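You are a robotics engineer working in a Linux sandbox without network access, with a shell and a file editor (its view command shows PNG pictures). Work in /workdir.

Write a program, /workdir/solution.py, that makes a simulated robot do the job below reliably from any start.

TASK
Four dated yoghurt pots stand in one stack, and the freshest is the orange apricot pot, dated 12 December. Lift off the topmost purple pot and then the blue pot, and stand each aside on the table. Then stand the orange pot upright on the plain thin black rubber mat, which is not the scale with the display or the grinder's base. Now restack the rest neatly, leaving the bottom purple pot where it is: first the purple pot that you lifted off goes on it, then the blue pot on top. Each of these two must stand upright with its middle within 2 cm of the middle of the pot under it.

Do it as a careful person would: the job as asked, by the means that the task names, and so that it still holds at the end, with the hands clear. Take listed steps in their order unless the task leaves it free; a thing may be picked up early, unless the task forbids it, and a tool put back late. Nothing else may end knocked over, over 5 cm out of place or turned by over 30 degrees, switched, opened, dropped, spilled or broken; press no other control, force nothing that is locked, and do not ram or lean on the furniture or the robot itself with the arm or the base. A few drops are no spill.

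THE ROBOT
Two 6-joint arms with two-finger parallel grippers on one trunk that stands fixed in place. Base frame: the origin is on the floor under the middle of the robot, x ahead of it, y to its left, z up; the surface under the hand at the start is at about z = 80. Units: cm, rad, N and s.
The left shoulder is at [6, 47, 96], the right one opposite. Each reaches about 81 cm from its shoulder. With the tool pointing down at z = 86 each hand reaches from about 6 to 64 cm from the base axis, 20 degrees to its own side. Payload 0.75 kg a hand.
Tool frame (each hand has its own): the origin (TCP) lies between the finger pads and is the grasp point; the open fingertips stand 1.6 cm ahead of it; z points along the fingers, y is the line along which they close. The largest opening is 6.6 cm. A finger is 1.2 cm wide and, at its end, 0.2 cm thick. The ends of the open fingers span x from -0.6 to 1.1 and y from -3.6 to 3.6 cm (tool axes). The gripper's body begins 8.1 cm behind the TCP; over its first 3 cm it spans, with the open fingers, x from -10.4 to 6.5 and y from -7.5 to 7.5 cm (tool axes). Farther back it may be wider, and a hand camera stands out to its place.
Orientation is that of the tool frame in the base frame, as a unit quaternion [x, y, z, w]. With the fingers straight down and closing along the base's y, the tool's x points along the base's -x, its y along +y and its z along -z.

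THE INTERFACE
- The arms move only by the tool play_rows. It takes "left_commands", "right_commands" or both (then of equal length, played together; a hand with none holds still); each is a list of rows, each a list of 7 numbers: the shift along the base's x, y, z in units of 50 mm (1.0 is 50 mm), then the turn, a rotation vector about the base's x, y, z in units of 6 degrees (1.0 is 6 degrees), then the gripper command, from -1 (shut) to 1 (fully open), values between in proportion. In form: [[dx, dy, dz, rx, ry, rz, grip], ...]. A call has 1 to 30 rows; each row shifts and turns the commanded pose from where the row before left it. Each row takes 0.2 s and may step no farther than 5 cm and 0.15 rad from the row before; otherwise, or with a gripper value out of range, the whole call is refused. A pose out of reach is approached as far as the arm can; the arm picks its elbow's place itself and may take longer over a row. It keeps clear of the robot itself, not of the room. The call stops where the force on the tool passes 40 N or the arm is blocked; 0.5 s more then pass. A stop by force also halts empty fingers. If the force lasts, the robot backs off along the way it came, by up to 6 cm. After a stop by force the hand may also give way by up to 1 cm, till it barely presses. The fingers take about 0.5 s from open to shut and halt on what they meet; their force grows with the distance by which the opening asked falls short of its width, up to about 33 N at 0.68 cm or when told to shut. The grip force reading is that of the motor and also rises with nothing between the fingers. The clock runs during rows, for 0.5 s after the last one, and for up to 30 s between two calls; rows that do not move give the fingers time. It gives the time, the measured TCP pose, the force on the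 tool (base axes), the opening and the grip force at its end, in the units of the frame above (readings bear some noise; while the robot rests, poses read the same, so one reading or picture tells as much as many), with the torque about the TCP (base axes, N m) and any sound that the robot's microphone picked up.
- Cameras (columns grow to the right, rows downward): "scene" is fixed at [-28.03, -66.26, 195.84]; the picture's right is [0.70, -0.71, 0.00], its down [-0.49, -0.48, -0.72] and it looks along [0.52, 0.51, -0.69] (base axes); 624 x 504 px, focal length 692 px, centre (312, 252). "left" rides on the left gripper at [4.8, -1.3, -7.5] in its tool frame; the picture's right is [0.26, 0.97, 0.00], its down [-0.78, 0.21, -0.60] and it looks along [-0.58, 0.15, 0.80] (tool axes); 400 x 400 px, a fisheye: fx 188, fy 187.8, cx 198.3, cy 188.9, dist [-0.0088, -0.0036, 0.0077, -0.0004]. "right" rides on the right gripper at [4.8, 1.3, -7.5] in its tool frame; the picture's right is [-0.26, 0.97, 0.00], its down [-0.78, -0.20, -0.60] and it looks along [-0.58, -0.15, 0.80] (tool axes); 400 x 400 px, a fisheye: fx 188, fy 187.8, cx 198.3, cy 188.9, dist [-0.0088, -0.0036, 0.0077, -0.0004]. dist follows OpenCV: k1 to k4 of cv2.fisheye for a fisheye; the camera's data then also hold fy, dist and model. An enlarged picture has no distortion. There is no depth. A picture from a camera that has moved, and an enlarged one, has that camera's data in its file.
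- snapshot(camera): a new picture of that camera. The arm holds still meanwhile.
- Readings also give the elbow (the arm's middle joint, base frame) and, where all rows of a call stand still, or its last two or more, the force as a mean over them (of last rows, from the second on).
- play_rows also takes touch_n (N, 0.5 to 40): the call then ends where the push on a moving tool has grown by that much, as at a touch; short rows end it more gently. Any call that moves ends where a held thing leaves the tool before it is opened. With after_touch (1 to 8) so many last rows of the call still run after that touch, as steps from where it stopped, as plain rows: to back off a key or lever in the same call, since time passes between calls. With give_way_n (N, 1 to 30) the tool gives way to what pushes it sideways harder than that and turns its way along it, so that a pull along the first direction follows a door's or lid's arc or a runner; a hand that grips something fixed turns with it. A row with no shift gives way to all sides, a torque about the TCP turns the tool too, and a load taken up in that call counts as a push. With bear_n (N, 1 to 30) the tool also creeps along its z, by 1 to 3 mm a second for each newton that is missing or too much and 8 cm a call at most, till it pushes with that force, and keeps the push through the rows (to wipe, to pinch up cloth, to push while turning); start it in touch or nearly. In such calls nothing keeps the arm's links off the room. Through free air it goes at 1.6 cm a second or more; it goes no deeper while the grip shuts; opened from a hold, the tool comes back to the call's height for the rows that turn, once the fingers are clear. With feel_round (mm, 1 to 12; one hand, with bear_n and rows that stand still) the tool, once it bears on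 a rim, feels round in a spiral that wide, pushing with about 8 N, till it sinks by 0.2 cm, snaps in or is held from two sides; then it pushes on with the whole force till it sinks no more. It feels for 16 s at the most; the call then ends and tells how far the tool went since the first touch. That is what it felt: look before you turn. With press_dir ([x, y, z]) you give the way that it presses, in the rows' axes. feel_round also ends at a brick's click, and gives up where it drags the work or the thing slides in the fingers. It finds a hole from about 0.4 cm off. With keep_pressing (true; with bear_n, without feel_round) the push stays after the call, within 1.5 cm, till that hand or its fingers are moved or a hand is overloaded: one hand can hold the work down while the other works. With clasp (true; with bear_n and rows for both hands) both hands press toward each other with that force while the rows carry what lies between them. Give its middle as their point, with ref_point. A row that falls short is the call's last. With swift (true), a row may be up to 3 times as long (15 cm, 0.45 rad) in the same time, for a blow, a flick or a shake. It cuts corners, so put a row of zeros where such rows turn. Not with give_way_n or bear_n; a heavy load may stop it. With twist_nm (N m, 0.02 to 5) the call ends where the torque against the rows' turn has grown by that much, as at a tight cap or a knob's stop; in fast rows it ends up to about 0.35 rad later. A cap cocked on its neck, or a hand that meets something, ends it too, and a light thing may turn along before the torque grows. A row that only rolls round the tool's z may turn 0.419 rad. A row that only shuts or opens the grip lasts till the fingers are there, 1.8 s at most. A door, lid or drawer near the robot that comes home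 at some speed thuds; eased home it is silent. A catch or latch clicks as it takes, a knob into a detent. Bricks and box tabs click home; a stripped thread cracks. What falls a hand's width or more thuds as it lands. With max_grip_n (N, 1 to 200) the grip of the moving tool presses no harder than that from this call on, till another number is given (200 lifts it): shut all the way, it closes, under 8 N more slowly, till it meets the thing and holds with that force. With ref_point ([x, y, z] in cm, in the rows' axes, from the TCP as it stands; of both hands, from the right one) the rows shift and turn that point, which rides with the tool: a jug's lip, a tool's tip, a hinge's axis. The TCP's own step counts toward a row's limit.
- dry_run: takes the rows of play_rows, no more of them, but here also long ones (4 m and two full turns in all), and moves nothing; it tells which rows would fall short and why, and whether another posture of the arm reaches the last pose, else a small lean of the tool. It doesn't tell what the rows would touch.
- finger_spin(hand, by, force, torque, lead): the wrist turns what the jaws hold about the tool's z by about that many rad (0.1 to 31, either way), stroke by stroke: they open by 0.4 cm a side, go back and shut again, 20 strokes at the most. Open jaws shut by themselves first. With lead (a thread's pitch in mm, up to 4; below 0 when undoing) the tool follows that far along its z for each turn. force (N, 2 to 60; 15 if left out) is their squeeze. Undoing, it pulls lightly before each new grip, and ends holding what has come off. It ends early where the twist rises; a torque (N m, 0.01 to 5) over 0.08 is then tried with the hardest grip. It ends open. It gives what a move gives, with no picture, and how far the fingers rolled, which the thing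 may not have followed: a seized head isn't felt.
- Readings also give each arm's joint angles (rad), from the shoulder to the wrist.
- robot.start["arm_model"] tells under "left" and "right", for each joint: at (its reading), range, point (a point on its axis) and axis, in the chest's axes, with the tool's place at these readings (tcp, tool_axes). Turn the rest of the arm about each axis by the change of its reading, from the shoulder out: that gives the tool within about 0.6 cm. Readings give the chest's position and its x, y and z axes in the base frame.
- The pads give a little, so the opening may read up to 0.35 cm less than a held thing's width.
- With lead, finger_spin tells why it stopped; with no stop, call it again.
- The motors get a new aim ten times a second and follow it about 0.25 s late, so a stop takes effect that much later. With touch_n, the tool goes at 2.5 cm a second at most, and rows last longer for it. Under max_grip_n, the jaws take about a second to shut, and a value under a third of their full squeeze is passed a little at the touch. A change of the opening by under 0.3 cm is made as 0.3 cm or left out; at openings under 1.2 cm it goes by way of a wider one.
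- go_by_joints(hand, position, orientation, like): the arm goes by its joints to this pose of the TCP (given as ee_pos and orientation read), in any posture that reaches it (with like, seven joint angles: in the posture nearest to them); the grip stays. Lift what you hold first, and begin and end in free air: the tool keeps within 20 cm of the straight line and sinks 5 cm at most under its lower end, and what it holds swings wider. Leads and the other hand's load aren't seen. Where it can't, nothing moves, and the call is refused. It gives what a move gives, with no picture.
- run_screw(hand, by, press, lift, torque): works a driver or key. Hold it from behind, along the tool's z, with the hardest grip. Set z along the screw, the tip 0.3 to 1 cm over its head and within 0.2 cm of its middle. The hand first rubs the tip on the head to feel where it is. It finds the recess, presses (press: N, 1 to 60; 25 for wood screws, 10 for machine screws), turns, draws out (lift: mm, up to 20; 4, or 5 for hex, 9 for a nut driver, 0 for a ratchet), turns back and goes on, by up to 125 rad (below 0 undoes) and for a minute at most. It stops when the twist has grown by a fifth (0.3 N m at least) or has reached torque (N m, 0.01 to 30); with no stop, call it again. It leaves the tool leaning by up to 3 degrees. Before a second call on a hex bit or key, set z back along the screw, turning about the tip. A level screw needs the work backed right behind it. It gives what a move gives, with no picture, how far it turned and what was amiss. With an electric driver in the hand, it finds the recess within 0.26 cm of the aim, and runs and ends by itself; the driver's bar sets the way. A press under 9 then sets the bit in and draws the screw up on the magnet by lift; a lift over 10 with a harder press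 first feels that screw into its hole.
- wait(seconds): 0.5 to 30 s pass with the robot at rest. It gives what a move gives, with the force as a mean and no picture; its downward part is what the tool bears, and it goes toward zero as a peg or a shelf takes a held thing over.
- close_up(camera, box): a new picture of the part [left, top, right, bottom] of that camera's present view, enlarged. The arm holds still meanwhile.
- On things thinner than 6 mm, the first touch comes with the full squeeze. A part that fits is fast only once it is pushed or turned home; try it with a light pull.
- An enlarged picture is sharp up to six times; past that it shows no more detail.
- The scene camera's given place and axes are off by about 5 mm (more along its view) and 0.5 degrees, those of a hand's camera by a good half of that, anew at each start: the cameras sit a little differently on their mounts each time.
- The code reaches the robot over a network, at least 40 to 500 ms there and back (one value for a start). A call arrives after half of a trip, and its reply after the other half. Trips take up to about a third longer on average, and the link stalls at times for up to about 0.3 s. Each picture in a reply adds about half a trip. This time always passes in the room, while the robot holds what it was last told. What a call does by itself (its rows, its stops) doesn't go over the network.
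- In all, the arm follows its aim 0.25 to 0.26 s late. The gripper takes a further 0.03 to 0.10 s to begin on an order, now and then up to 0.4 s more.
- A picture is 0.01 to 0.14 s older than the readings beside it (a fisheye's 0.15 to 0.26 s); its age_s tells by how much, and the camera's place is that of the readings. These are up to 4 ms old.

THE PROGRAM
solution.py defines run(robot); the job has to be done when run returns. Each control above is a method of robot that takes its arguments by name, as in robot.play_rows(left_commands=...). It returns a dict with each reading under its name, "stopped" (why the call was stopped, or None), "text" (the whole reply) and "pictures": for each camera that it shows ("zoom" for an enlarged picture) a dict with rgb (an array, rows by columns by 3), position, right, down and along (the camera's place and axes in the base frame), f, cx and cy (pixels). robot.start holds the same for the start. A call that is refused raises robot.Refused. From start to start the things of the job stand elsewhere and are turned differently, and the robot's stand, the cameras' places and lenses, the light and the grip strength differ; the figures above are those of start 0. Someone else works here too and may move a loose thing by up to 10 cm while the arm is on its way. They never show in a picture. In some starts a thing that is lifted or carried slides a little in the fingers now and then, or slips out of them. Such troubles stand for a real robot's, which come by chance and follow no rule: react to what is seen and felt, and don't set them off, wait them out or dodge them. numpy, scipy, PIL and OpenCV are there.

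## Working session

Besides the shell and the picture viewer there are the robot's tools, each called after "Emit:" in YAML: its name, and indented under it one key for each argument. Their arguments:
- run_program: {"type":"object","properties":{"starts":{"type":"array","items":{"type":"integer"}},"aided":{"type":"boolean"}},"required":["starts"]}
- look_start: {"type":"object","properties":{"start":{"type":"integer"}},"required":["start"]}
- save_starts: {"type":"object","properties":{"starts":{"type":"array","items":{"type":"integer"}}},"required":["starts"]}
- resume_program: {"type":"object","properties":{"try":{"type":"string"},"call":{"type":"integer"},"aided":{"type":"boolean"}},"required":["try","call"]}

Start 0 reads:
clock: 0.0
left_ee_pos: [30.02, 46.96, 115.82]
left_orientation: [-0.001, 1.0, 0.0, -0.002]
left_contact_force: [0.4, 0.0, -0.1]
left_moment: [0.04, 0.0, -0.02]
left_finger_gap: 6.6
left_grip_force: 0.0
left_joint angles: [0.002, -0.337, 0.0, 1.585, 0.0, 1.901, 0.003]
left_elbow: [1.68, 46.99, 126.32]
right_ee_pos: [30.0, -47.01, 115.84]
right_orientation: [-0.001, 1.0, 0.0, -0.004]
right_contact_force: [1.2, -0.8, -0.1]
right_moment: [-0.04, -0.06, 0.03]
right_finger_gap: 6.6
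right_grip_force: 0.1
right_joint angles: [0.0, -0.337, 0.0, 1.583, 0.0, 1.902, -0.003]
right_elbow: [1.7, -46.99, 126.32]
chest position: [-0.0, 0.0, 96.0]
chest axes: [[1.0, 0.0, 0.0], [0.0, 1.0, 0.0], [0.0, 0.0, 1.0]]
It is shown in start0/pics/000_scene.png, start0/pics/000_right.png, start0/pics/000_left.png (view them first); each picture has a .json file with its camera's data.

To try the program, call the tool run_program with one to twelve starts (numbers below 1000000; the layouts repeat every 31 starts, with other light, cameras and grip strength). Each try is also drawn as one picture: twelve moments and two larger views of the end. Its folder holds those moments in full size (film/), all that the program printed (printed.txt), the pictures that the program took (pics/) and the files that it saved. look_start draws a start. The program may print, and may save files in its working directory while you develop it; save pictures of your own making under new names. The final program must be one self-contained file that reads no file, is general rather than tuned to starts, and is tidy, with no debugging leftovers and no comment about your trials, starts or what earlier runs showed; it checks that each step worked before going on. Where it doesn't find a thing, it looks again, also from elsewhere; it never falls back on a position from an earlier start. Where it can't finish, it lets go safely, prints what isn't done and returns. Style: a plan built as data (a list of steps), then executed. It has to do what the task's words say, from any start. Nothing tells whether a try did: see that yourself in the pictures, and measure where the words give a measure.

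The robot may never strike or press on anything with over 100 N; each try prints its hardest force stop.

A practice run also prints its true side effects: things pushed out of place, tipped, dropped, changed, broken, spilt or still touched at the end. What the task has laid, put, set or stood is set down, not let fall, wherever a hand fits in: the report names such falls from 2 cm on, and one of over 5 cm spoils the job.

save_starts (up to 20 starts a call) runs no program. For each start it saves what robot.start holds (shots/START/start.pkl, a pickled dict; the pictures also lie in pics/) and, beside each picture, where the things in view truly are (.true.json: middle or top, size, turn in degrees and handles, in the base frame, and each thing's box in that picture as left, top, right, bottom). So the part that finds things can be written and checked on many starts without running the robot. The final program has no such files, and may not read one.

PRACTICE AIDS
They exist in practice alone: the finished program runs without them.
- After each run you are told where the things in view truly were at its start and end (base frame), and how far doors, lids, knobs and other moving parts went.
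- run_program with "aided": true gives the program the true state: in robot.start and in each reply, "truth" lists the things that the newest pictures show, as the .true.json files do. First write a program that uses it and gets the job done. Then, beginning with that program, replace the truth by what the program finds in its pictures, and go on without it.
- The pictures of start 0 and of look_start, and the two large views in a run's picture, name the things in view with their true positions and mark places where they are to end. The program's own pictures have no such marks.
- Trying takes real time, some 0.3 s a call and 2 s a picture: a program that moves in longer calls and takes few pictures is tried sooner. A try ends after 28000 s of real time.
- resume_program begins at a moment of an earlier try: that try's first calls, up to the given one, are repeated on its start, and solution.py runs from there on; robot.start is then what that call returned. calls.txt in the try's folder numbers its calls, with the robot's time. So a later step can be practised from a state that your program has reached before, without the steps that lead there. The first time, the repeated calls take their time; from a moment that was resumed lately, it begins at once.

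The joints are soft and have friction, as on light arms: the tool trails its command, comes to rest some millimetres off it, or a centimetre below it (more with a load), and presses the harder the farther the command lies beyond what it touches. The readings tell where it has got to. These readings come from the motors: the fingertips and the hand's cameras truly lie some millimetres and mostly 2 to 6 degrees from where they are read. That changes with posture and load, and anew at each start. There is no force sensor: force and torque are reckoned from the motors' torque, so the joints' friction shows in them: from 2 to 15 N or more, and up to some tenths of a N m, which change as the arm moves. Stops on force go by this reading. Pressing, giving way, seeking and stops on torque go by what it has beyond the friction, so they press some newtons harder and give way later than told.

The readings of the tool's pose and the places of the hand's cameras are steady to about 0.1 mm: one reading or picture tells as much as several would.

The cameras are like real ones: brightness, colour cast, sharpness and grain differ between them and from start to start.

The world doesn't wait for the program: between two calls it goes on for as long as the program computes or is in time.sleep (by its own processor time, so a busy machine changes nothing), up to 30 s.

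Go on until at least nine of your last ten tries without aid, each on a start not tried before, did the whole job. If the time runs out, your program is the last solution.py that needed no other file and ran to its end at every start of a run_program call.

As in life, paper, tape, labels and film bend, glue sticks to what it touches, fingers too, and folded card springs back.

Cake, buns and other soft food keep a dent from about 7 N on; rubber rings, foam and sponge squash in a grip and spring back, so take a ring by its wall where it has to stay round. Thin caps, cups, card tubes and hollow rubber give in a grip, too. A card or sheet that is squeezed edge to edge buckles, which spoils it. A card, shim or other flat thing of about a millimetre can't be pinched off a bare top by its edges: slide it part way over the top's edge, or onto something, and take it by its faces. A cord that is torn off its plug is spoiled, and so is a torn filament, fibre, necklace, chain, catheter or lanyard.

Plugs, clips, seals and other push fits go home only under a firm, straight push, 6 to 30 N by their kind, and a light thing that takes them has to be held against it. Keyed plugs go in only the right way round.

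```bash
cd /workdir; ls -laR . | head -50; cat start0/pics/*.json; nproc; free -g; python3 -c "import cv2, scipy, numpy, sys; print(cv2.__version__, scipy.__version__, numpy.__version__, sys.version)"; pip list 2>/dev/null
```

```text
.:
total 16
drwxr-xr-x  4 agent agent 4096 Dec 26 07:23 .
drwxr-xr-x 22 root  root  4096 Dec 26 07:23 ..
drwxr-xr-x  2 agent agent 4096 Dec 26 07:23 pics
drwxr-xr-x  3 agent agent 4096 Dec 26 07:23 start0

./pics:
total 8
drwxr-xr-x 2 agent agent 4096 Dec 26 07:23 .
drwxr-xr-x 4 agent agent 4096 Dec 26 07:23 ..

./start0:
total 12
drwxr-xr-x 3 agent agent 4096 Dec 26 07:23 .
drwxr-xr-x 4 agent agent 4096 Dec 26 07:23 ..
drwxr-xr-x 2 agent agent 4096 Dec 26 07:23 pics

./start0/pics:
total 928
drwxr-xr-x 2 agent agent   4096 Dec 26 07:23 .
drwxr-xr-x 3 agent agent   4096 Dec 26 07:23 ..
-rw-r--r-- 1 agent agent    274 Jan  1  1970 000_left.json
-rw-r--r-- 1 agent agent 249235 Jan  1  1970 000_left.png
-rw-r--r-- 1 agent agent    276 Jan  1  1970 000_right.json
-rw-r--r-- 1 agent agent 233403 Jan  1  1970 000_right.png
-rw-r--r-- 1 agent agent    197 Jan  1  1970 000_scene.json
-rw-r--r-- 1 agent agent 443859 Jan  1  1970 000_scene.png
{"position": [25.28, 45.62, 123.32], "right": [-0.2579, 0.9661, 0.0016], "down": [0.7786, 0.2069, 0.5924], "along": [0.5721, 0.1541, -0.8056], "f": 188.0, "cx": 198.3, "cy": 188.9, "fy": 187.8, "dist": [-0.0088, -0.0036, 0.0077, -0.0004], "model": "fisheye", "age_s": 0.187}{"position": [25.25, -45.82, 123.3], "right": [0.2537, 0.9673, -0.0023], "down": [0.7802, -0.2032, 0.5916], "along": [0.5719, -0.1519, -0.8062], "f": 188.0, "cx": 198.3, "cy": 188.9, "fy": 187.8, "dist": [-0.0088, -0.0036, 0.0077, -0.0004], "model": "fisheye", "age_s": 0.178}{"position": [-28.03, -66.26, 195.84], "right": [0.7001, -0.714, 0.0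], "down": [-0.4937, -0.4841, -0.7225], "along": [0.5158, 0.5058, -0.6914], "f": 692.4, "cx": 312.0, "cy": 252.0, "age_s": 0.023}2
               total        used        free      shared  buff/cache   available
Mem:               3           0           3           0           0           3
Swap:              0           0           0
4.12.0 1.16.1 2.3.5 3.13.15 (main, Aug  5 2026, 12:25:43) [GCC 15.3.0]
```

View /workdir/start0/pics/000_scene.png

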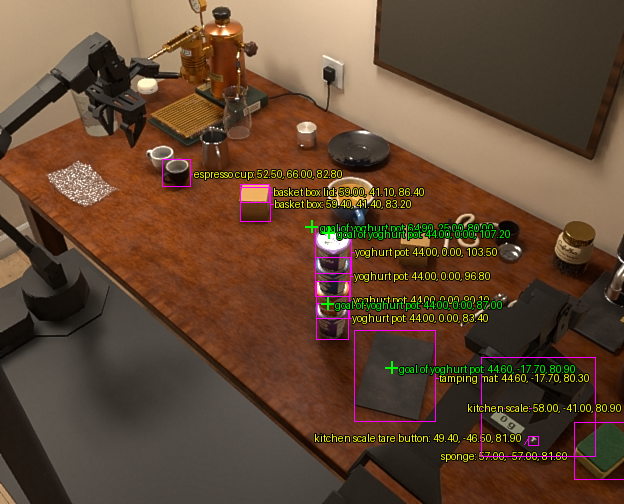

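View /workdir/start0/pics/000_right.png

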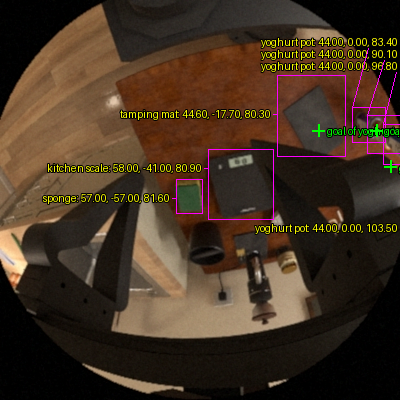

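View /workdir/start0/pics/000_left.png

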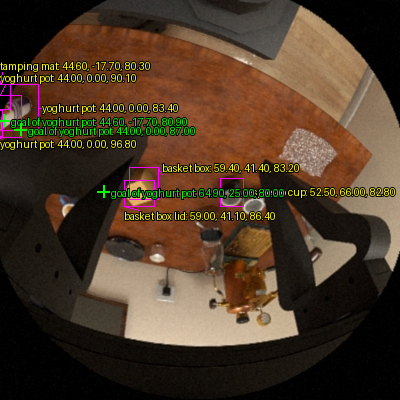

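Emit:
save_starts:
  starts: [0,1,2,3,4,5,6,7,8,9,10,11,12,13,14,15,16,17,18,19]

```text
shots/0: start.pkl, pics/000_scene.true.json, pics/000_right.true.json, pics/000_left.true.json
shots/1: start.pkl, pics/000_scene.true.json, pics/000_right.true.json, pics/000_left.true.json
shots/2: start.pkl, pics/000_scene.true.json, pics/000_right.true.json, pics/000_left.true.json
shots/3: start.pkl, pics/000_scene.true.json, pics/000_right.true.json, pics/000_left.true.json
shots/4: start.pkl, pics/000_scene.true.json, pics/000_right.true.json, pics/000_left.true.json
shots/5: start.pkl, pics/000_scene.true.json, pics/000_right.true.json, pics/000_left.true.json
shots/6: start.pkl, pics/000_scene.true.json, pics/000_right.true.json, pics/000_left.true.json
shots/7: start.pkl, pics/000_scene.true.json, pics/000_right.true.json, pics/000_left.true.json
shots/8: start.pkl, pics/000_scene.true.json, pics/000_right.true.json, pics/000_left.true.json
shots/9: start.pkl, pics/000_scene.true.json, pics/000_right.true.json, pics/000_left.true.json
shots/10: start.pkl, pics/000_scene.true.json, pics/000_right.true.json, pics/000_left.true.json
shots/11: start.pkl, pics/000_scene.true.json, pics/000_right.true.json, pics/000_left.true.json
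shots/12: start.pkl, pics/000_scene.true.json, pics/000_right.true.json, pics/000_left.true.json
shots/13: start.pkl, pics/000_scene.true.json, pics/000_right.true.json, pics/000_left.true.json
shots/14: start.pkl, pics/000_scene.true.json, pics/000_right.true.json, pics/000_left.true.json
shots/15: start.pkl, pics/000_scene.true.json, pics/000_right.true.json, pics/000_left.true.json
shots/16: start.pkl, pics/000_scene.true.json, pics/000_right.true.json, pics/000_left.true.json
shots/17: start.pkl, pics/000_scene.true.json, pics/000_right.true.json, pics/000_left.true.json
shots/18: start.pkl, pics/000_scene.true.json, pics/000_right.true.json, pics/000_left.true.json
shots/19: start.pkl, pics/000_scene.true.json, pics/000_right.true.json, pics/000_left.true.json
```

```bash
cd /workdir; ls -R shots/0; cat shots/0/pics/000_scene.true.json; echo; python3 -c "
import pickle, pprint
d=pickle.load(open('shots/0/start.pkl','rb'))
for k,v in d.items():
    if k=='pictures':
        for c,p in v.items():
            print(c,{a:(b if a!='rgb' else b.shape) for a,b in p.items()})
    else:
        print(k, repr(v))
"
```

```text
shots/0:
pics
start.pkl

shots/0/pics:
000_left.json
000_left.png
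000_left.true.json
000_right.json
000_right.png
000_right.true.json
000_scene.json
000_scene.png
000_scene.true.json
{"time_s": 0.0, "things": [{"name": "yoghurt pot", "centre": [44.0, 0.0, 103.5], "size": [6.8, 6.8, 6.7], "yaw": -90.0, "tilt": 0, "foot_top_z": [100.2, 106.9], "box": [315, 227, 351, 273]}, {"name": "wooden table", "top": [64.9, 25.0, 80.0], "size": [176.0, 83.8], "yaw": -90.0}, {"name": "yoghurt pot", "centre": [44.0, 0.0, 96.8], "size": [6.8, 6.8, 6.7], "yaw": -90.0, "tilt": 0, "foot_top_z": [93.5, 100.2], "box": [315, 257, 350, 296]}, {"name": "yoghurt pot", "centre": [44.0, 0.0, 90.1], "size": [6.8, 6.8, 6.7], "yaw": -90.0, "tilt": 0, "foot_top_z": [86.7, 93.5], "box": [316, 281, 349, 318]}, {"name": "tamping mat", "centre": [44.6, -17.7, 80.3], "size": [20.0, 13.0, 0.6], "yaw": -152.0, "tilt": 0, "foot_top_z": [80.0, 80.6], "box": [354, 330, 435, 421]}, {"name": "yoghurt pot", "centre": [44.0, 0.0, 83.4], "size": [6.8, 6.8, 6.7], "yaw": -90.0, "tilt": 0, "foot_top_z": [80.0, 86.7], "box": [316, 303, 348, 339]}, {"name": "kitchen scale tare button", "centre": [49.4, -46.5, 81.9], "handles": [[49.4, -46.5, 82.1]], "moves": "slides", "axis": [0.0, 0.0, -1.0], "now": -0.0, "shut_open": [0.0, 0.2], "box": [528, 436, 538, 445]}, {"name": "basket box lid", "centre": [59.0, 41.1, 86.4], "handles": [[56.9, 39.2, 86.6]], "moves": "turns", "axis": [-0.66, 0.75, 0.0], "pivot": [61.9, 43.6, 86.5], "now": -0.0, "shut_open": [0.0, 150.0], "box": [240, 184, 269, 202]}, {"name": "espresso cup", "centre": [52.5, 66.0, 82.8], "size": [8.4, 6.0, 5.6], "yaw": 180.0, "tilt": 0, "foot_top_z": [80.0, 85.6], "handles": [[48.7, 66.0, 83.7]], "box": [162, 159, 190, 186]}, {"name": "basket box", "centre": [59.4, 41.4, 83.2], "size": [6.8, 6.8, 6.4], "yaw": 132.0, "tilt": 0, "foot_top_z":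 [80.0, 86.4], "box": [240, 187, 270, 221]}, {"name": "sponge", "centre": [57.0, -57.0, 81.6], "corners": [[61.9, -54.8, 80.3], [53.1, -53.3, 80.3], [52.1, -59.2, 81.7], [60.9, -60.7, 82.9]], "top_z": 83.2, "box": [574, 422, 624, 479]}, {"name": "kitchen scale", "centre": [58.0, -41.0, 80.9], "size": [17.0, 22.0, 1.8], "yaw": -90.0, "tilt": 0, "foot_top_z": [80.0, 81.8], "box": [481, 357, 595, 456]}]}
stopped None
text 'clock: 0.0\nleft_ee_pos: [30.02, 46.96, 115.82]\nleft_orientation: [-0.001, 1.0, 0.0, -0.002]\nleft_contact_force: [0.4, 0.0, -0.1]\nleft_moment: [0.04, 0.0, -0.02]\nleft_finger_gap: 6.6\nleft_grip_force: 0.0\nleft_joint angles: [0.002, -0.337, 0.0, 1.585, 0.0, 1.901, 0.003]\nleft_elbow: [1.68, 46.99, 126.32]\nright_ee_pos: [30.0, -47.01, 115.84]\nright_orientation: [-0.001, 1.0, 0.0, -0.004]\nright_contact_force: [1.2, -0.8, -0.1]\nright_moment: [-0.04, -0.06, 0.03]\nright_finger_gap: 6.6\nright_grip_force: 0.1\nright_joint angles: [0.0, -0.337, 0.0, 1.583, 0.0, 1.902, -0.003]\nright_elbow: [1.7, -46.99, 126.32]\nchest position: [-0.0, 0.0, 96.0]\nchest axes: [[1.0, 0.0, 0.0], [0.0, 1.0, 0.0], [0.0, 0.0, 1.0]]'
clock 0.0
left_ee_pos [30.02, 46.96, 115.82]
left_orientation [-0.001, 1.0, 0.0, -0.002]
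left_contact_force [0.4, 0.0, -0.1]
left_moment [0.04, 0.0, -0.02]
left_finger_gap 6.6
left_grip_force 0.0
left_joint angles [0.002, -0.337, 0.0, 1.585, 0.0, 1.901, 0.003]
left_elbow [1.68, 46.99, 126.32]
right_ee_pos [30.0, -47.01, 115.84]
right_orientation [-0.001, 1.0, 0.0, -0.004]
right_contact_force [1.2, -0.8, -0.1]
right_moment [-0.04, -0.06, 0.03]
right_finger_gap 6.6
right_grip_force 0.1
right_joint angles [0.0, -0.337, 0.0, 1.583, 0.0, 1.902, -0.003]
right_elbow [1.7, -46.99, 126.32]
chest position [-0.0, 0.0, 96.0]
chest axes [[1.0, 0.0, 0.0], [0.0, 1.0, 0.0], [0.0, 0.0, 1.0]]
scene {'position': array([-28.03, -66.26, 195.84]), 'right': array([ 0.7001, -0.714 ,  0.    ]), 'down': array([-0.4937, -0.4841, -0.7225]), 'along': array([ 0.5158,  0.5058, -0.6914]), 'f': 692.4, 'cx': 312.0, 'cy': 252.0, 'age_s': 0.023, 'rgb': (504, 624, 3)}
right {'position': array([ 25.25, -45.82, 123.3 ]), 'right': array([ 0.2537,  0.9673, -0.0023]), 'down': array([ 0.7802, -0.2032,  0.5916]), 'along': array([ 0.5719, -0.1519, -0.8062]), 'f': 188.0, 'cx': 198.3, 'cy': 188.9, 'fy': 187.8, 'dist': array([-0.0088, -0.0036,  0.0077, -0.0004]), 'model': 'fisheye', 'age_s': 0.178, 'rgb': (400, 400, 3)}
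left {'position': array([ 25.28,  45.62, 123.32]), 'right': array([-0.2579,  0.9661,  0.0016]), 'down': array([0.7786, 0.2069, 0.5924]), 'along': array([ 0.5721,  0.1541, -0.8056]), 'f': 188.0, 'cx': 198.3, 'cy': 188.9, 'fy': 187.8, 'dist': array([-0.0088, -0.0036,  0.0077, -0.0004]), 'model': 'fisheye', 'age_s': 0.187, 'rgb': (400, 400, 3)}
arm_model {'left': {'at': [0.00192, -0.33702, 0.0, 1.58458, -0.00017, 1.90066, 0.00314], 'range': [[-3.05433, 3.05433], [-1.81514, 1.22173], [0.0, 0.0], [0.03491, 3.10669], [-3.05433, 3.05433], [-1.8326, 2.19911], [-3.05433, 3.05433]], 'point': [[6.0, 47.0, -4.81], [6.0, 47.0, 0.0], [6.0, 47.0, 0.0], [1.7, 47.01, 30.28], [20.67, 46.97, 36.63], [30.15, 46.96, 39.81], [30.08, 46.96, 29.33]], 'axis': [[0.0, 0.0, -1.0], [0.0019, 1.0, 0.0], [0.0, 0.0, 0.0], [0.0019, 1.0, 0.0], [-0.9482, 0.0018, -0.3176], [0.0018, 1.0, 0.0001], [0.0068, -0.0001, 1.0]], 'slides': [False, False, False, False, False, False, False], 'tcp': [30.02, 46.96, 19.83], 'tool_axes': [[-1.0, -0.0021, 0.006], [-0.0021, 1.0, 0.0001], [-0.006, 0.0001, -1.0]]}, 'right': {'at': [0.00035, -0.33632, 0.0, 1.58389, -0.00035, 1.90171, -0.00297], 'range': [[-3.05433, 3.05433], [-1.81514, 1.22173], [0.0, 0.0], [0.03491, 3.10669], [-3.05433, 3.05433], [-1.8326, 2.19911], [-3.05433, 3.05433]], 'point': [[6.0, -47.0, -4.8], [6.0, -47.0, 0.0], [6.0, -47.0, 0.0], [1.72, -47.0, 30.28], [20.69, -46.99, 36.64], [30.17, -46.99, 39.81], [30.09, -46.99, 29.34]], 'axis': [[0.0, 0.0, 1.0], [-0.0004, 1.0, 0.0], [0.0, 0.0, 0.0], [-0.0004, 1.0, 0.0], [0.9482, 0.0004, 0.3176], [-0.0003, 1.0, -0.0004], [-0.0078, -0.0004, -1.0]], 'slides': [False, False, False, False, False, False, False], 'tcp': [30.02, -47.0, 19.84], 'tool_axes': [[-1.0, -0.0025, 0.007], [-0.0025, 1.0, -0.0004], [-0.007, -0.0004,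 -1.0]]}}
```

Emit:
save_starts:
  starts: [20,21,22,23,24,25,26,27,28,29,30,31,32,33,34,35,36,37,38,39]

```text
shots/20: start.pkl, pics/000_scene.true.json, pics/000_right.true.json, pics/000_left.true.json
shots/21: start.pkl, pics/000_scene.true.json, pics/000_right.true.json, pics/000_left.true.json
shots/22: start.pkl, pics/000_scene.true.json, pics/000_right.true.json, pics/000_left.true.json
shots/23: start.pkl, pics/000_scene.true.json, pics/000_right.true.json, pics/000_left.true.json
shots/24: start.pkl, pics/000_scene.true.json, pics/000_right.true.json, pics/000_left.true.json
shots/25: start.pkl, pics/000_scene.true.json, pics/000_right.true.json, pics/000_left.true.json
shots/26: start.pkl, pics/000_scene.true.json, pics/000_right.true.json, pics/000_left.true.json
shots/27: start.pkl, pics/000_scene.true.json, pics/000_right.true.json, pics/000_left.true.json
shots/28: start.pkl, pics/000_scene.true.json, pics/000_right.true.json, pics/000_left.true.json
shots/29: start.pkl, pics/000_scene.true.json, pics/000_right.true.json, pics/000_left.true.json
shots/30: start.pkl, pics/000_scene.true.json, pics/000_right.true.json, pics/000_left.true.json
shots/31: start.pkl, pics/000_scene.true.json, pics/000_right.true.json, pics/000_left.true.json
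shots/32: start.pkl, pics/000_scene.true.json, pics/000_right.true.json, pics/000_left.true.json
shots/33: start.pkl, pics/000_scene.true.json, pics/000_right.true.json, pics/000_left.true.json
shots/34: start.pkl, pics/000_scene.true.json, pics/000_right.true.json, pics/000_left.true.json
shots/35: start.pkl, pics/000_scene.true.json, pics/000_right.true.json, pics/000_left.true.json
shots/36: start.pkl, pics/000_scene.true.json, pics/000_right.true.json, pics/000_left.true.json
shots/37: start.pkl, pics/000_scene.true.json, pics/000_right.true.json, pics/000_left.true.json
shots/38: start.pkl, pics/000_scene.true.json, pics/000_right.true.json, pics/000_left.true.json
shots/39: start.pkl, pics/000_scene.true.json, pics/000_right.true.json, pics/000_left.true.json
```

```bash
cd /workdir; python3 -c "
import json,pickle,numpy as np
from PIL import Image
for s in range(20):
    t=json.load(open(f'shots/{s}/pics/000_scene.true.json'))['things']
    d=pickle.load(open(f'shots/{s}/start.pkl','rb'))
    p=[x for x in t if x['name']=='yoghurt pot']
    m=[x for x in t if x['name']=='tamping mat']
    tb=[x for x in t if 'table' in x['name']]
    print(s,[ (x['centre'],x['yaw']) for x in p[:1]],p[0]['size'],len(p),[(x['centre'],x['yaw'],x['size']) for x in m],[(x['top'],x['yaw']) for x in tb], d['pictures']['scene']['position'], d['left_ee_pos'])
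ims=[Image.open(f'shots/{s}/pics/000_scene.png') for s in range(20)]
for k in range(0,20,6):
    W=Image.new('RGB',(624*3,504*2))
    for i,im in enumerate(ims[k:k+6]): W.paste(im,((i%3)*624,(i//3)*504))
    W.save(f'/tmp/m{k}.png')
"
```

```text
0 [([44.0, 0.0, 103.5], -90.0)] [6.8, 6.8, 6.7] 4 [([44.6, -17.7, 80.3], -152.0, [20.0, 13.0, 0.6])] [([64.9, 25.0, 80.0], -90.0)] [-28.03 -66.26 195.84] [30.02, 46.96, 115.82]
1 [([44.0, 5.0, 103.5], -90.0)] [6.8, 6.8, 6.7] 4 [([46.9, -10.1, 80.3], 180.0, [20.0, 13.0, 0.6])] [([64.9, 30.0, 80.0], -90.0)] [-12.23  -2.51 151.54] [30.01, 46.95, 115.75]
2 [([44.0, 5.0, 103.5], -90.0)] [6.8, 6.8, 6.7] 4 [([46.2, -11.4, 80.3], 13.0, [20.0, 13.0, 0.6])] [([64.9, 30.0, 80.0], -90.0)] [-13.03  -3.84 151.02] [30.03, 47.0, 115.77]
3 [([44.0, 0.0, 103.5], -90.0)] [6.8, 6.8, 6.7] 4 [([46.1, -19.7, 80.3], 5.0, [20.0, 13.0, 0.6])] [] [ -27.61 -104.85  140.69] [30.04, 46.98, 115.78]
4 [([44.0, 0.0, 103.5], -90.0)] [6.8, 6.8, 6.7] 4 [([44.3, -15.7, 80.3], 27.0, [20.0, 13.0, 0.6])] [([64.9, 25.0, 80.0], -90.0)] [-12.99  -3.19 150.58] [30.03, 47.02, 115.84]
5 [([44.0, 10.0, 103.5], -90.0)] [6.8, 6.8, 6.7] 4 [([47.6, -7.4, 80.3], -31.0, [20.0, 13.0, 0.6])] [([64.9, 35.0, 80.0], -90.0)] [-13.27  -2.51 149.82] [30.04, 46.97, 115.79]
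6 [([44.0, 5.0, 103.5], -90.0)] [6.8, 6.8, 6.7] 4 [([47.9, -10.0, 80.3], 87.0, [20.0, 13.0, 0.6])] [([64.9, 30.0, 80.0], -90.0)] [-53.08  75.57 158.65] [30.0, 46.99, 115.82]
7 [([44.0, 5.0, 103.5], -90.0)] [6.8, 6.8, 6.7] 4 [([43.5, -11.1, 80.3], -150.0, [20.0, 13.0, 0.6])] [([64.9, 30.0, 80.0], -90.0)] [-13.04  -2.92 150.34] [30.04, 47.02, 115.83]
8 [([44.0, 5.0, 103.5], -90.0)] [6.8, 6.8, 6.7] 4 [([49.2, -14.3, 80.3], -80.0, [20.0, 13.0, 0.6])] [([64.9, 30.0, 80.0], -90.0)] [-13.82  -3.61 149.73] [30.01, 46.99, 115.79]
9 [([44.0, 5.0, 103.5], -90.0)] [6.8, 6.8, 6.7] 4 [([45.6, -14.6, 80.3], -79.0, [20.0, 13.0, 0.6])] [([64.9, 30.0, 80.0], -90.0)] [-12.34  -2.81 151.5 ] [30.05, 46.99, 115.85]
10 [([49.0, 5.0, 103.5], -90.0)] [6.8, 6.8, 6.7] 4 [([48.8, -11.1, 80.3], 138.0, [20.0, 13.0, 0.6])] [([69.9, 30.0, 80.0], -90.0)] [-24.1  100.79 153.49] [30.02, 46.99, 115.84]
11 [([44.0, 5.0, 103.5], -90.0)] [6.8, 6.8, 6.7] 4 [([49.0, -13.5, 80.3], 75.0, [20.0, 13.0, 0.6])] [([64.9, 30.0, 80.0], -90.0)] [ -20.87 -107.51  144.68] [30.02, 46.97, 115.82]
12 [([44.0, 5.0, 103.5], -90.0)] [6.8, 6.8, 6.7] 4 [([48.1, -12.1, 80.3], -3.0, [20.0, 13.0, 0.6])] [] [ -8.29 -62.2  159.2 ] [30.01, 46.99, 115.82]
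13 [([49.0, 0.0, 103.5], -90.0)] [6.8, 6.8, 6.7] 4 [([53.4, -17.7, 80.3], 50.0, [20.0, 13.0, 0.6])] [([69.9, 25.0, 80.0], -90.0)] [-12.54  -3.73 151.87] [30.04, 47.04, 115.82]
14 [([44.0, 0.0, 103.5], -90.0)] [6.8, 6.8, 6.7] 4 [([45.3, -16.2, 80.3], 13.0, [20.0, 13.0, 0.6])] [] [-23.8  -76.75 190.04] [30.01, 47.02, 115.82]
15 [([44.0, 5.0, 103.5], -90.0)] [6.8, 6.8, 6.7] 4 [([48.9, -15.3, 80.3], -87.0, [20.0, 13.0, 0.6])] [([64.9, 30.0, 80.0], -90.0)] [-13.09  -2.82 150.22] [30.04, 46.99, 115.84]
16 [([44.0, 10.0, 103.5], -90.0)] [6.8, 6.8, 6.7] 4 [([51.1, -3.6, 80.3], -11.0, [20.0, 13.0, 0.6])] [([64.9, 35.0, 80.0], -90.0)] [-12.41  -2.16 150.98] [30.07, 46.98, 115.88]
17 [([44.0, 5.0, 103.5], -90.0)] [6.8, 6.8, 6.7] 4 [([44.6, -14.0, 80.3], 100.0, [20.0, 13.0, 0.6])] [([64.9, 30.0, 80.0], -90.0)] [-13.41  -3.27 150.03] [30.05, 47.06, 115.8]
18 [([44.0, 10.0, 103.5], -90.0)] [6.8, 6.8, 6.7] 4 [([47.0, -10.3, 80.3], -16.0, [20.0, 13.0, 0.6])] [([64.9, 35.0, 80.0], -90.0)] [-12.81  -1.53 150.1 ] [30.05, 47.02, 115.83]
19 [([49.0, 5.0, 103.5], -90.0)] [6.8, 6.8, 6.7] 4 [([47.9, -11.6, 80.3], -17.0, [20.0, 13.0, 0.6])] [([69.9, 30.0, 80.0], -90.0)] [-32.75  81.23 175.05] [30.03, 47.03, 115.77]
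```

View /tmp/m0.png

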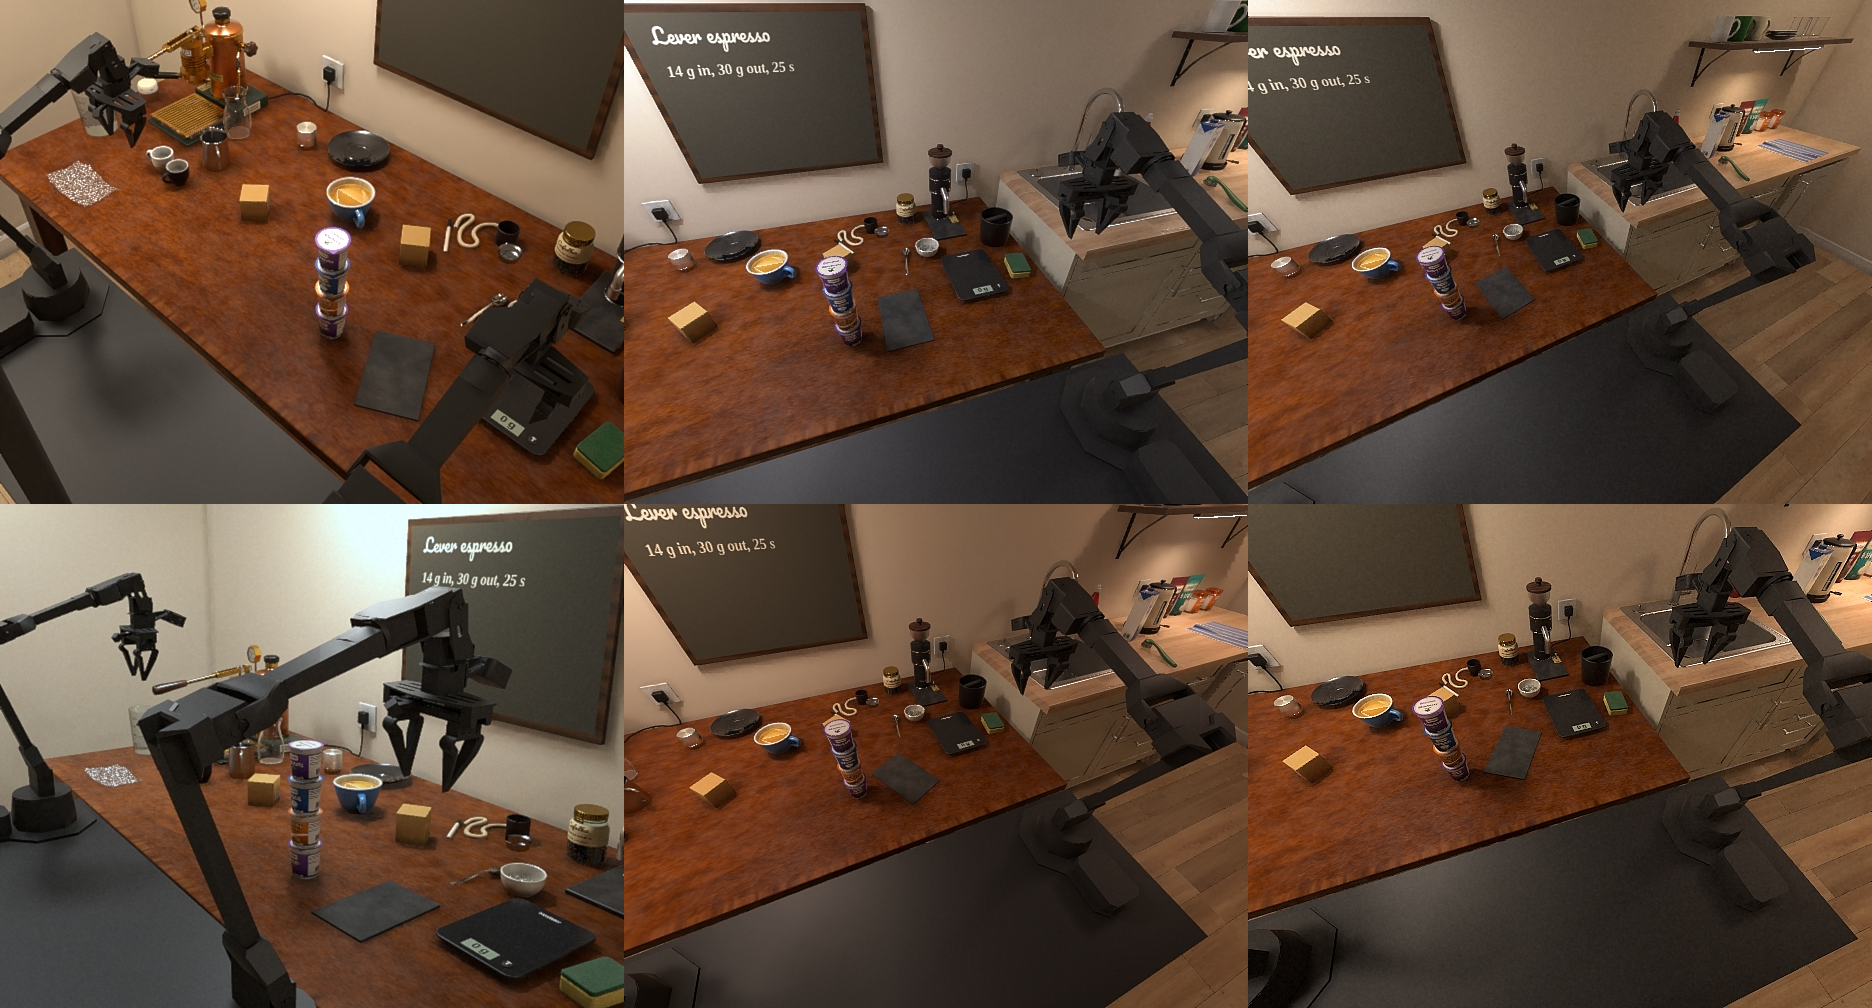

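View /tmp/m6.png

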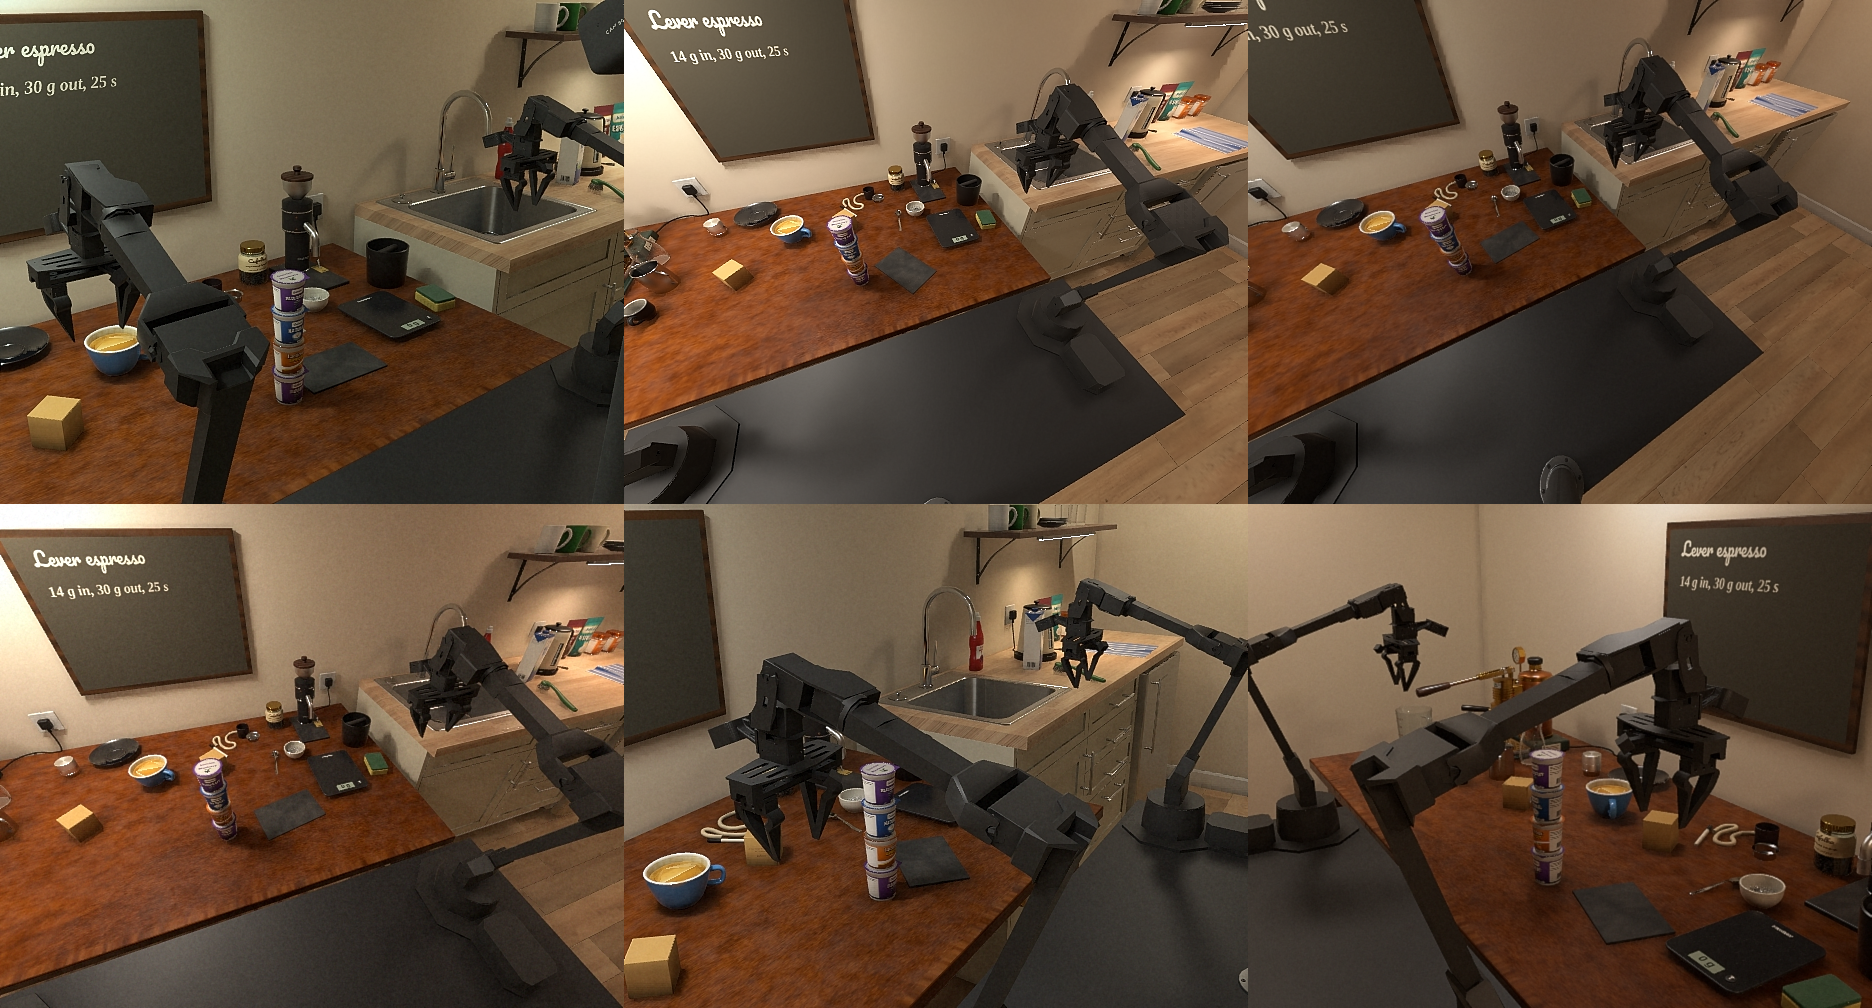

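View /tmp/m12.png

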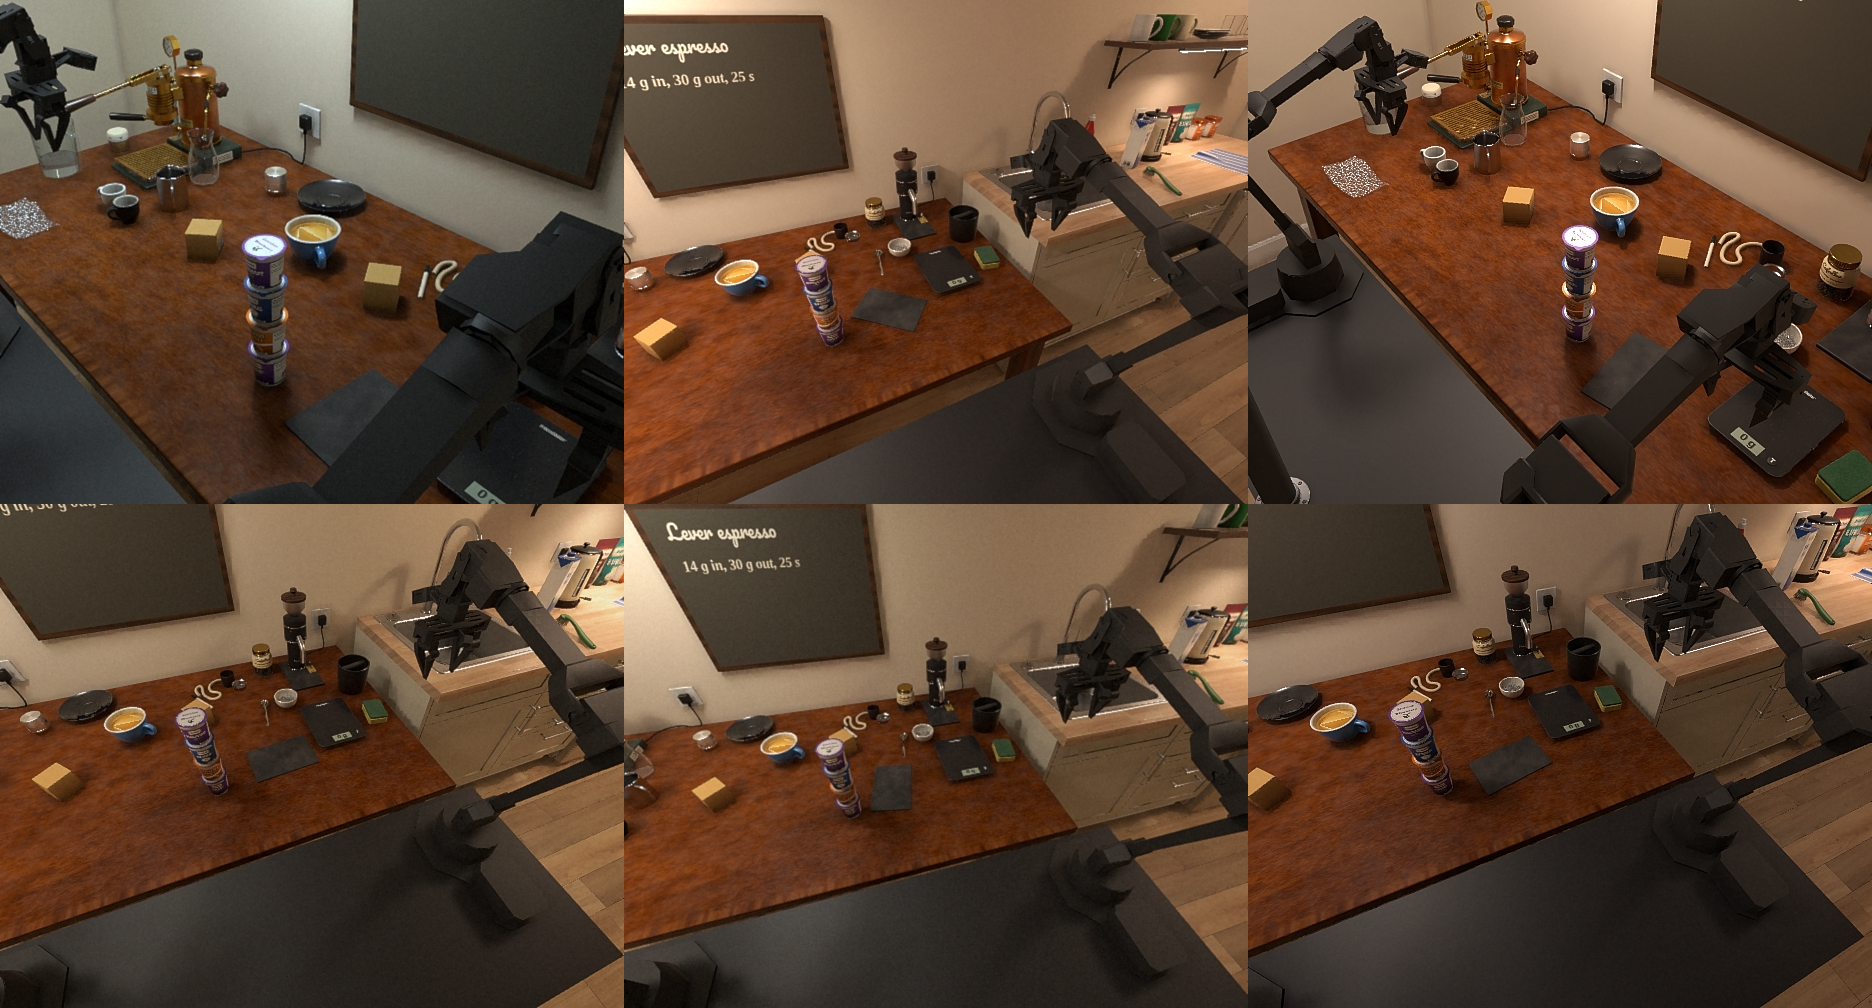

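```bash
cd /workdir; python3 -c "
import json,pickle,numpy as np
for s in range(20,40):
    t=json.load(open(f'shots/{s}/pics/000_scene.true.json'))['things']
    d=pickle.load(open(f'shots/{s}/start.pkl','rb'))
    p=[x for x in t if x['name']=='yoghurt pot']
    m=[x for x in t if x['name']=='tamping mat']
    tb=[x for x in t if 'table' in x['name']]
    print(s,[ (x['centre'],x['yaw']) for x in p[:1]],len(p),[(x['centre'],x['yaw']) for x in m],[(x['top'],x['yaw']) for x in tb], d['pictures']['scene']['position'], d['pictures']['scene']['f'], d['pictures']['right']['f'],d['pictures']['right']['dist'], d['chest position'])
"
cat > solution.py <<'E'
import numpy as np
def run(robot):
    p=robot.start['pictures']['scene']
    def proj(P):
        d=np.array(P)-p['position']
        return p['cx']+p['f']*(d@p['right'])/(d@p['along']), p['cy']+p['f']*(d@p['down'])/(d@p['along'])
    pots=[t for t in robot.start['truth'] if t['name']=='yoghurt pot'] if isinstance(robot.start['truth'],list) else None
    print(type(robot.start['truth']), robot.start['truth'])
    c=np.array(pots[0]['centre'])
    u,v=proj([c[0],c[1],93.5])
    r=robot.close_up(camera='scene',box=[int(u-75),int(v-75),int(u+75),int(v+75)])
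    print(r.keys(), r['text'], {k:(v if k!='rgb' else v.shape) for k,v in r['pictures']['zoom'].items()})
    u,v=proj([c[0],c[1],102])
    r=robot.close_up(camera='scene',box=[int(u-40),int(v-40),int(u+40),int(v+40)])
    r=robot.close_up(camera='right',box=[50,100,350,400])
    print(r['text'], {k:(v if k!='rgb' else v.shape) for k,v in r['pictures']['zoom'].items()})
    r=robot.play_rows(right_commands=[[0,0,0,0,0,0,-1]]*4)
    print(r.keys(), r['text'], r['pictures'].keys())
    r=robot.dry_run(right_commands=[[0,5,0,0,0,0,-1],[20,5,0,0,0,0,-1]])
    print(r)
    r=robot.snapshot(camera='right')
    print(r.keys(), r['text'], r['pictures'].keys())
E
```

```text
20 [([44.0, 5.0, 103.5], -90.0)] 4 [([53.4, -14.4, 80.3], 93.0)] [([64.9, 30.0, 80.0], -90.0)] [-12.78  -3.1  150.87] 293.2 188.0 [-0.0088 -0.0036  0.0077 -0.0004] [0.01, -0.01, 96.0]
21 [([49.0, 5.0, 103.5], -90.0)] 4 [([51.7, -16.2, 80.3], 20.0)] [([69.9, 30.0, 80.0], -90.0)] [-12.08  -2.46 151.84] 270.4 188.0 [-0.0088 -0.0036  0.0077 -0.0004] [0.0, -0.01, 96.0]
22 [([44.0, 10.0, 103.5], -90.0)] 4 [([44.3, -7.9, 80.3], -110.0)] [([64.9, 35.0, 80.0], -90.0)] [-13.62  -2.   149.2 ] 283.7 188.0 [-0.0088 -0.0036  0.0077 -0.0004] [0.0, -0.01, 96.0]
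23 [([49.0, 0.0, 103.5], -90.0)] 4 [([48.8, -15.2, 80.3], 171.0)] [([69.9, 25.0, 80.0], -90.0)] [-12.56  -2.3  150.8 ] 302.5 188.0 [-0.0088 -0.0036  0.0077 -0.0004] [0.0, -0.0, 96.01]
24 [([44.0, 5.0, 103.5], -90.0)] 4 [([47.5, -17.3, 80.3], 13.0)] [([64.9, 30.0, 80.0], -90.0)] [-13.26  -2.77 149.95] 314.6 188.0 [-0.0088 -0.0036  0.0077 -0.0004] [0.02, 0.01, 95.99]
25 [([44.0, 5.0, 103.5], -90.0)] 4 [([45.5, -14.0, 80.3], -60.0)] [([64.9, 30.0, 80.0], -90.0)] [-13.74  -2.77 148.95] 307.8 188.0 [-0.0088 -0.0036  0.0077 -0.0004] [-0.0, 0.01, 95.99]
26 [([44.0, 5.0, 103.5], -90.0)] 4 [([54.0, -14.5, 80.3], 102.0)] [([64.9, 30.0, 80.0], -90.0)] [-11.99  -2.35 151.99] 290.1 188.0 [-0.0088 -0.0036  0.0077 -0.0004] [0.01, -0.01, 96.0]
27 [([44.0, 0.0, 103.5], -90.0)] 4 [([47.5, -21.0, 80.3], 169.0)] [([64.9, 25.0, 80.0], -90.0)] [-23.51 -50.98 154.9 ] 604.0 188.0 [-0.0088 -0.0036  0.0077 -0.0004] [0.01, 0.0, 96.0]
28 [([49.0, 10.0, 103.5], -90.0)] 4 [([50.7, -7.4, 80.3], 156.0)] [([69.9, 35.0, 80.0], -90.0)] [ -2.38  76.55 138.05] 678.7 188.0 [-0.0088 -0.0036  0.0077 -0.0004] [0.01, 0.0, 96.0]
29 [([44.0, 5.0, 103.5], -90.0)] 4 [([46.6, -13.6, 80.3], -64.0)] [([64.9, 30.0, 80.0], -90.0)] [-13.81  -2.67 149.25] 287.9 188.0 [-0.0088 -0.0036  0.0077 -0.0004] [-0.02, -0.03, 96.0]
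30 [([44.0, 10.0, 103.5], -90.0)] 4 [([48.0, -9.6, 80.3], -22.0)] [([64.9, 35.0, 80.0], -90.0)] [-33.87  55.42 123.63] 531.7 188.0 [-0.0088 -0.0036  0.0077 -0.0004] [-0.0, -0.0, 95.99]
31 [([44.0, 0.0, 103.5], -90.0)] 4 [([44.6, -17.7, 80.3], -152.0)] [([64.9, 25.0, 80.0], -90.0)] [-14.18  -2.9  148.95] 268.1 188.0 [-0.0088 -0.0036  0.0077 -0.0004] [-0.01, -0.0, 95.99]
32 [([44.0, 5.0, 103.5], -90.0)] 4 [([46.9, -10.1, 80.3], 180.0)] [([64.9, 30.0, 80.0], -90.0)] [-49.74  88.27 221.06] 692.4 188.0 [-0.0088 -0.0036  0.0077 -0.0004] [0.0, -0.01, 95.99]
33 [([44.0, 5.0, 103.5], -90.0)] 4 [([46.2, -11.4, 80.3], 13.0)] [([64.9, 30.0, 80.0], -90.0)] [-12.59  -3.64 151.66] 262.5 188.0 [-0.0088 -0.0036  0.0077 -0.0004] [-0.01, -0.0, 96.0]
34 [([44.0, 0.0, 103.5], -90.0)] 4 [([46.1, -19.7, 80.3], 5.0)] [([64.9, 25.0, 80.0], -90.0)] [-12.13  -2.7  151.89] 250.3 188.0 [-0.0088 -0.0036  0.0077 -0.0004] [-0.01, -0.02, 95.99]
35 [([44.0, 0.0, 103.5], -90.0)] 4 [([44.3, -15.7, 80.3], 27.0)] [([64.9, 25.0, 80.0], -90.0)] [-28.53 -60.21 133.3 ] 593.9 188.0 [-0.0088 -0.0036  0.0077 -0.0004] [-0.01, 0.0, 96.0]
36 [([44.0, 10.0, 103.5], -90.0)] 4 [([47.6, -7.4, 80.3], -31.0)] [([64.9, 35.0, 80.0], -90.0)] [-12.75  -1.63 150.21] 278.1 188.0 [-0.0088 -0.0036  0.0077 -0.0004] [-0.01, 0.0, 96.01]
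37 [([44.0, 5.0, 103.5], -90.0)] 4 [([47.9, -10.0, 80.3], 87.0)] [([64.9, 30.0, 80.0], -90.0)] [-13.11  -2.66 150.12] 304.4 188.0 [-0.0088 -0.0036  0.0077 -0.0004] [-0.01, -0.01, 96.0]
38 [([44.0, 5.0, 103.5], -90.0)] 4 [([43.5, -11.1, 80.3], -150.0)] [([64.9, 30.0, 80.0], -90.0)] [-14.07  -3.27 149.24] 243.0 188.0 [-0.0088 -0.0036  0.0077 -0.0004] [-0.01, -0.01, 96.02]
39 [([44.0, 5.0, 103.5], -90.0)] 4 [([49.2, -14.3, 80.3], -80.0)] [([64.9, 30.0, 80.0], -90.0)] [-13.14  -3.69 150.71] 275.9 188.0 [-0.0088 -0.0036  0.0077 -0.0004] [-0.01, 0.01, 95.99]
```

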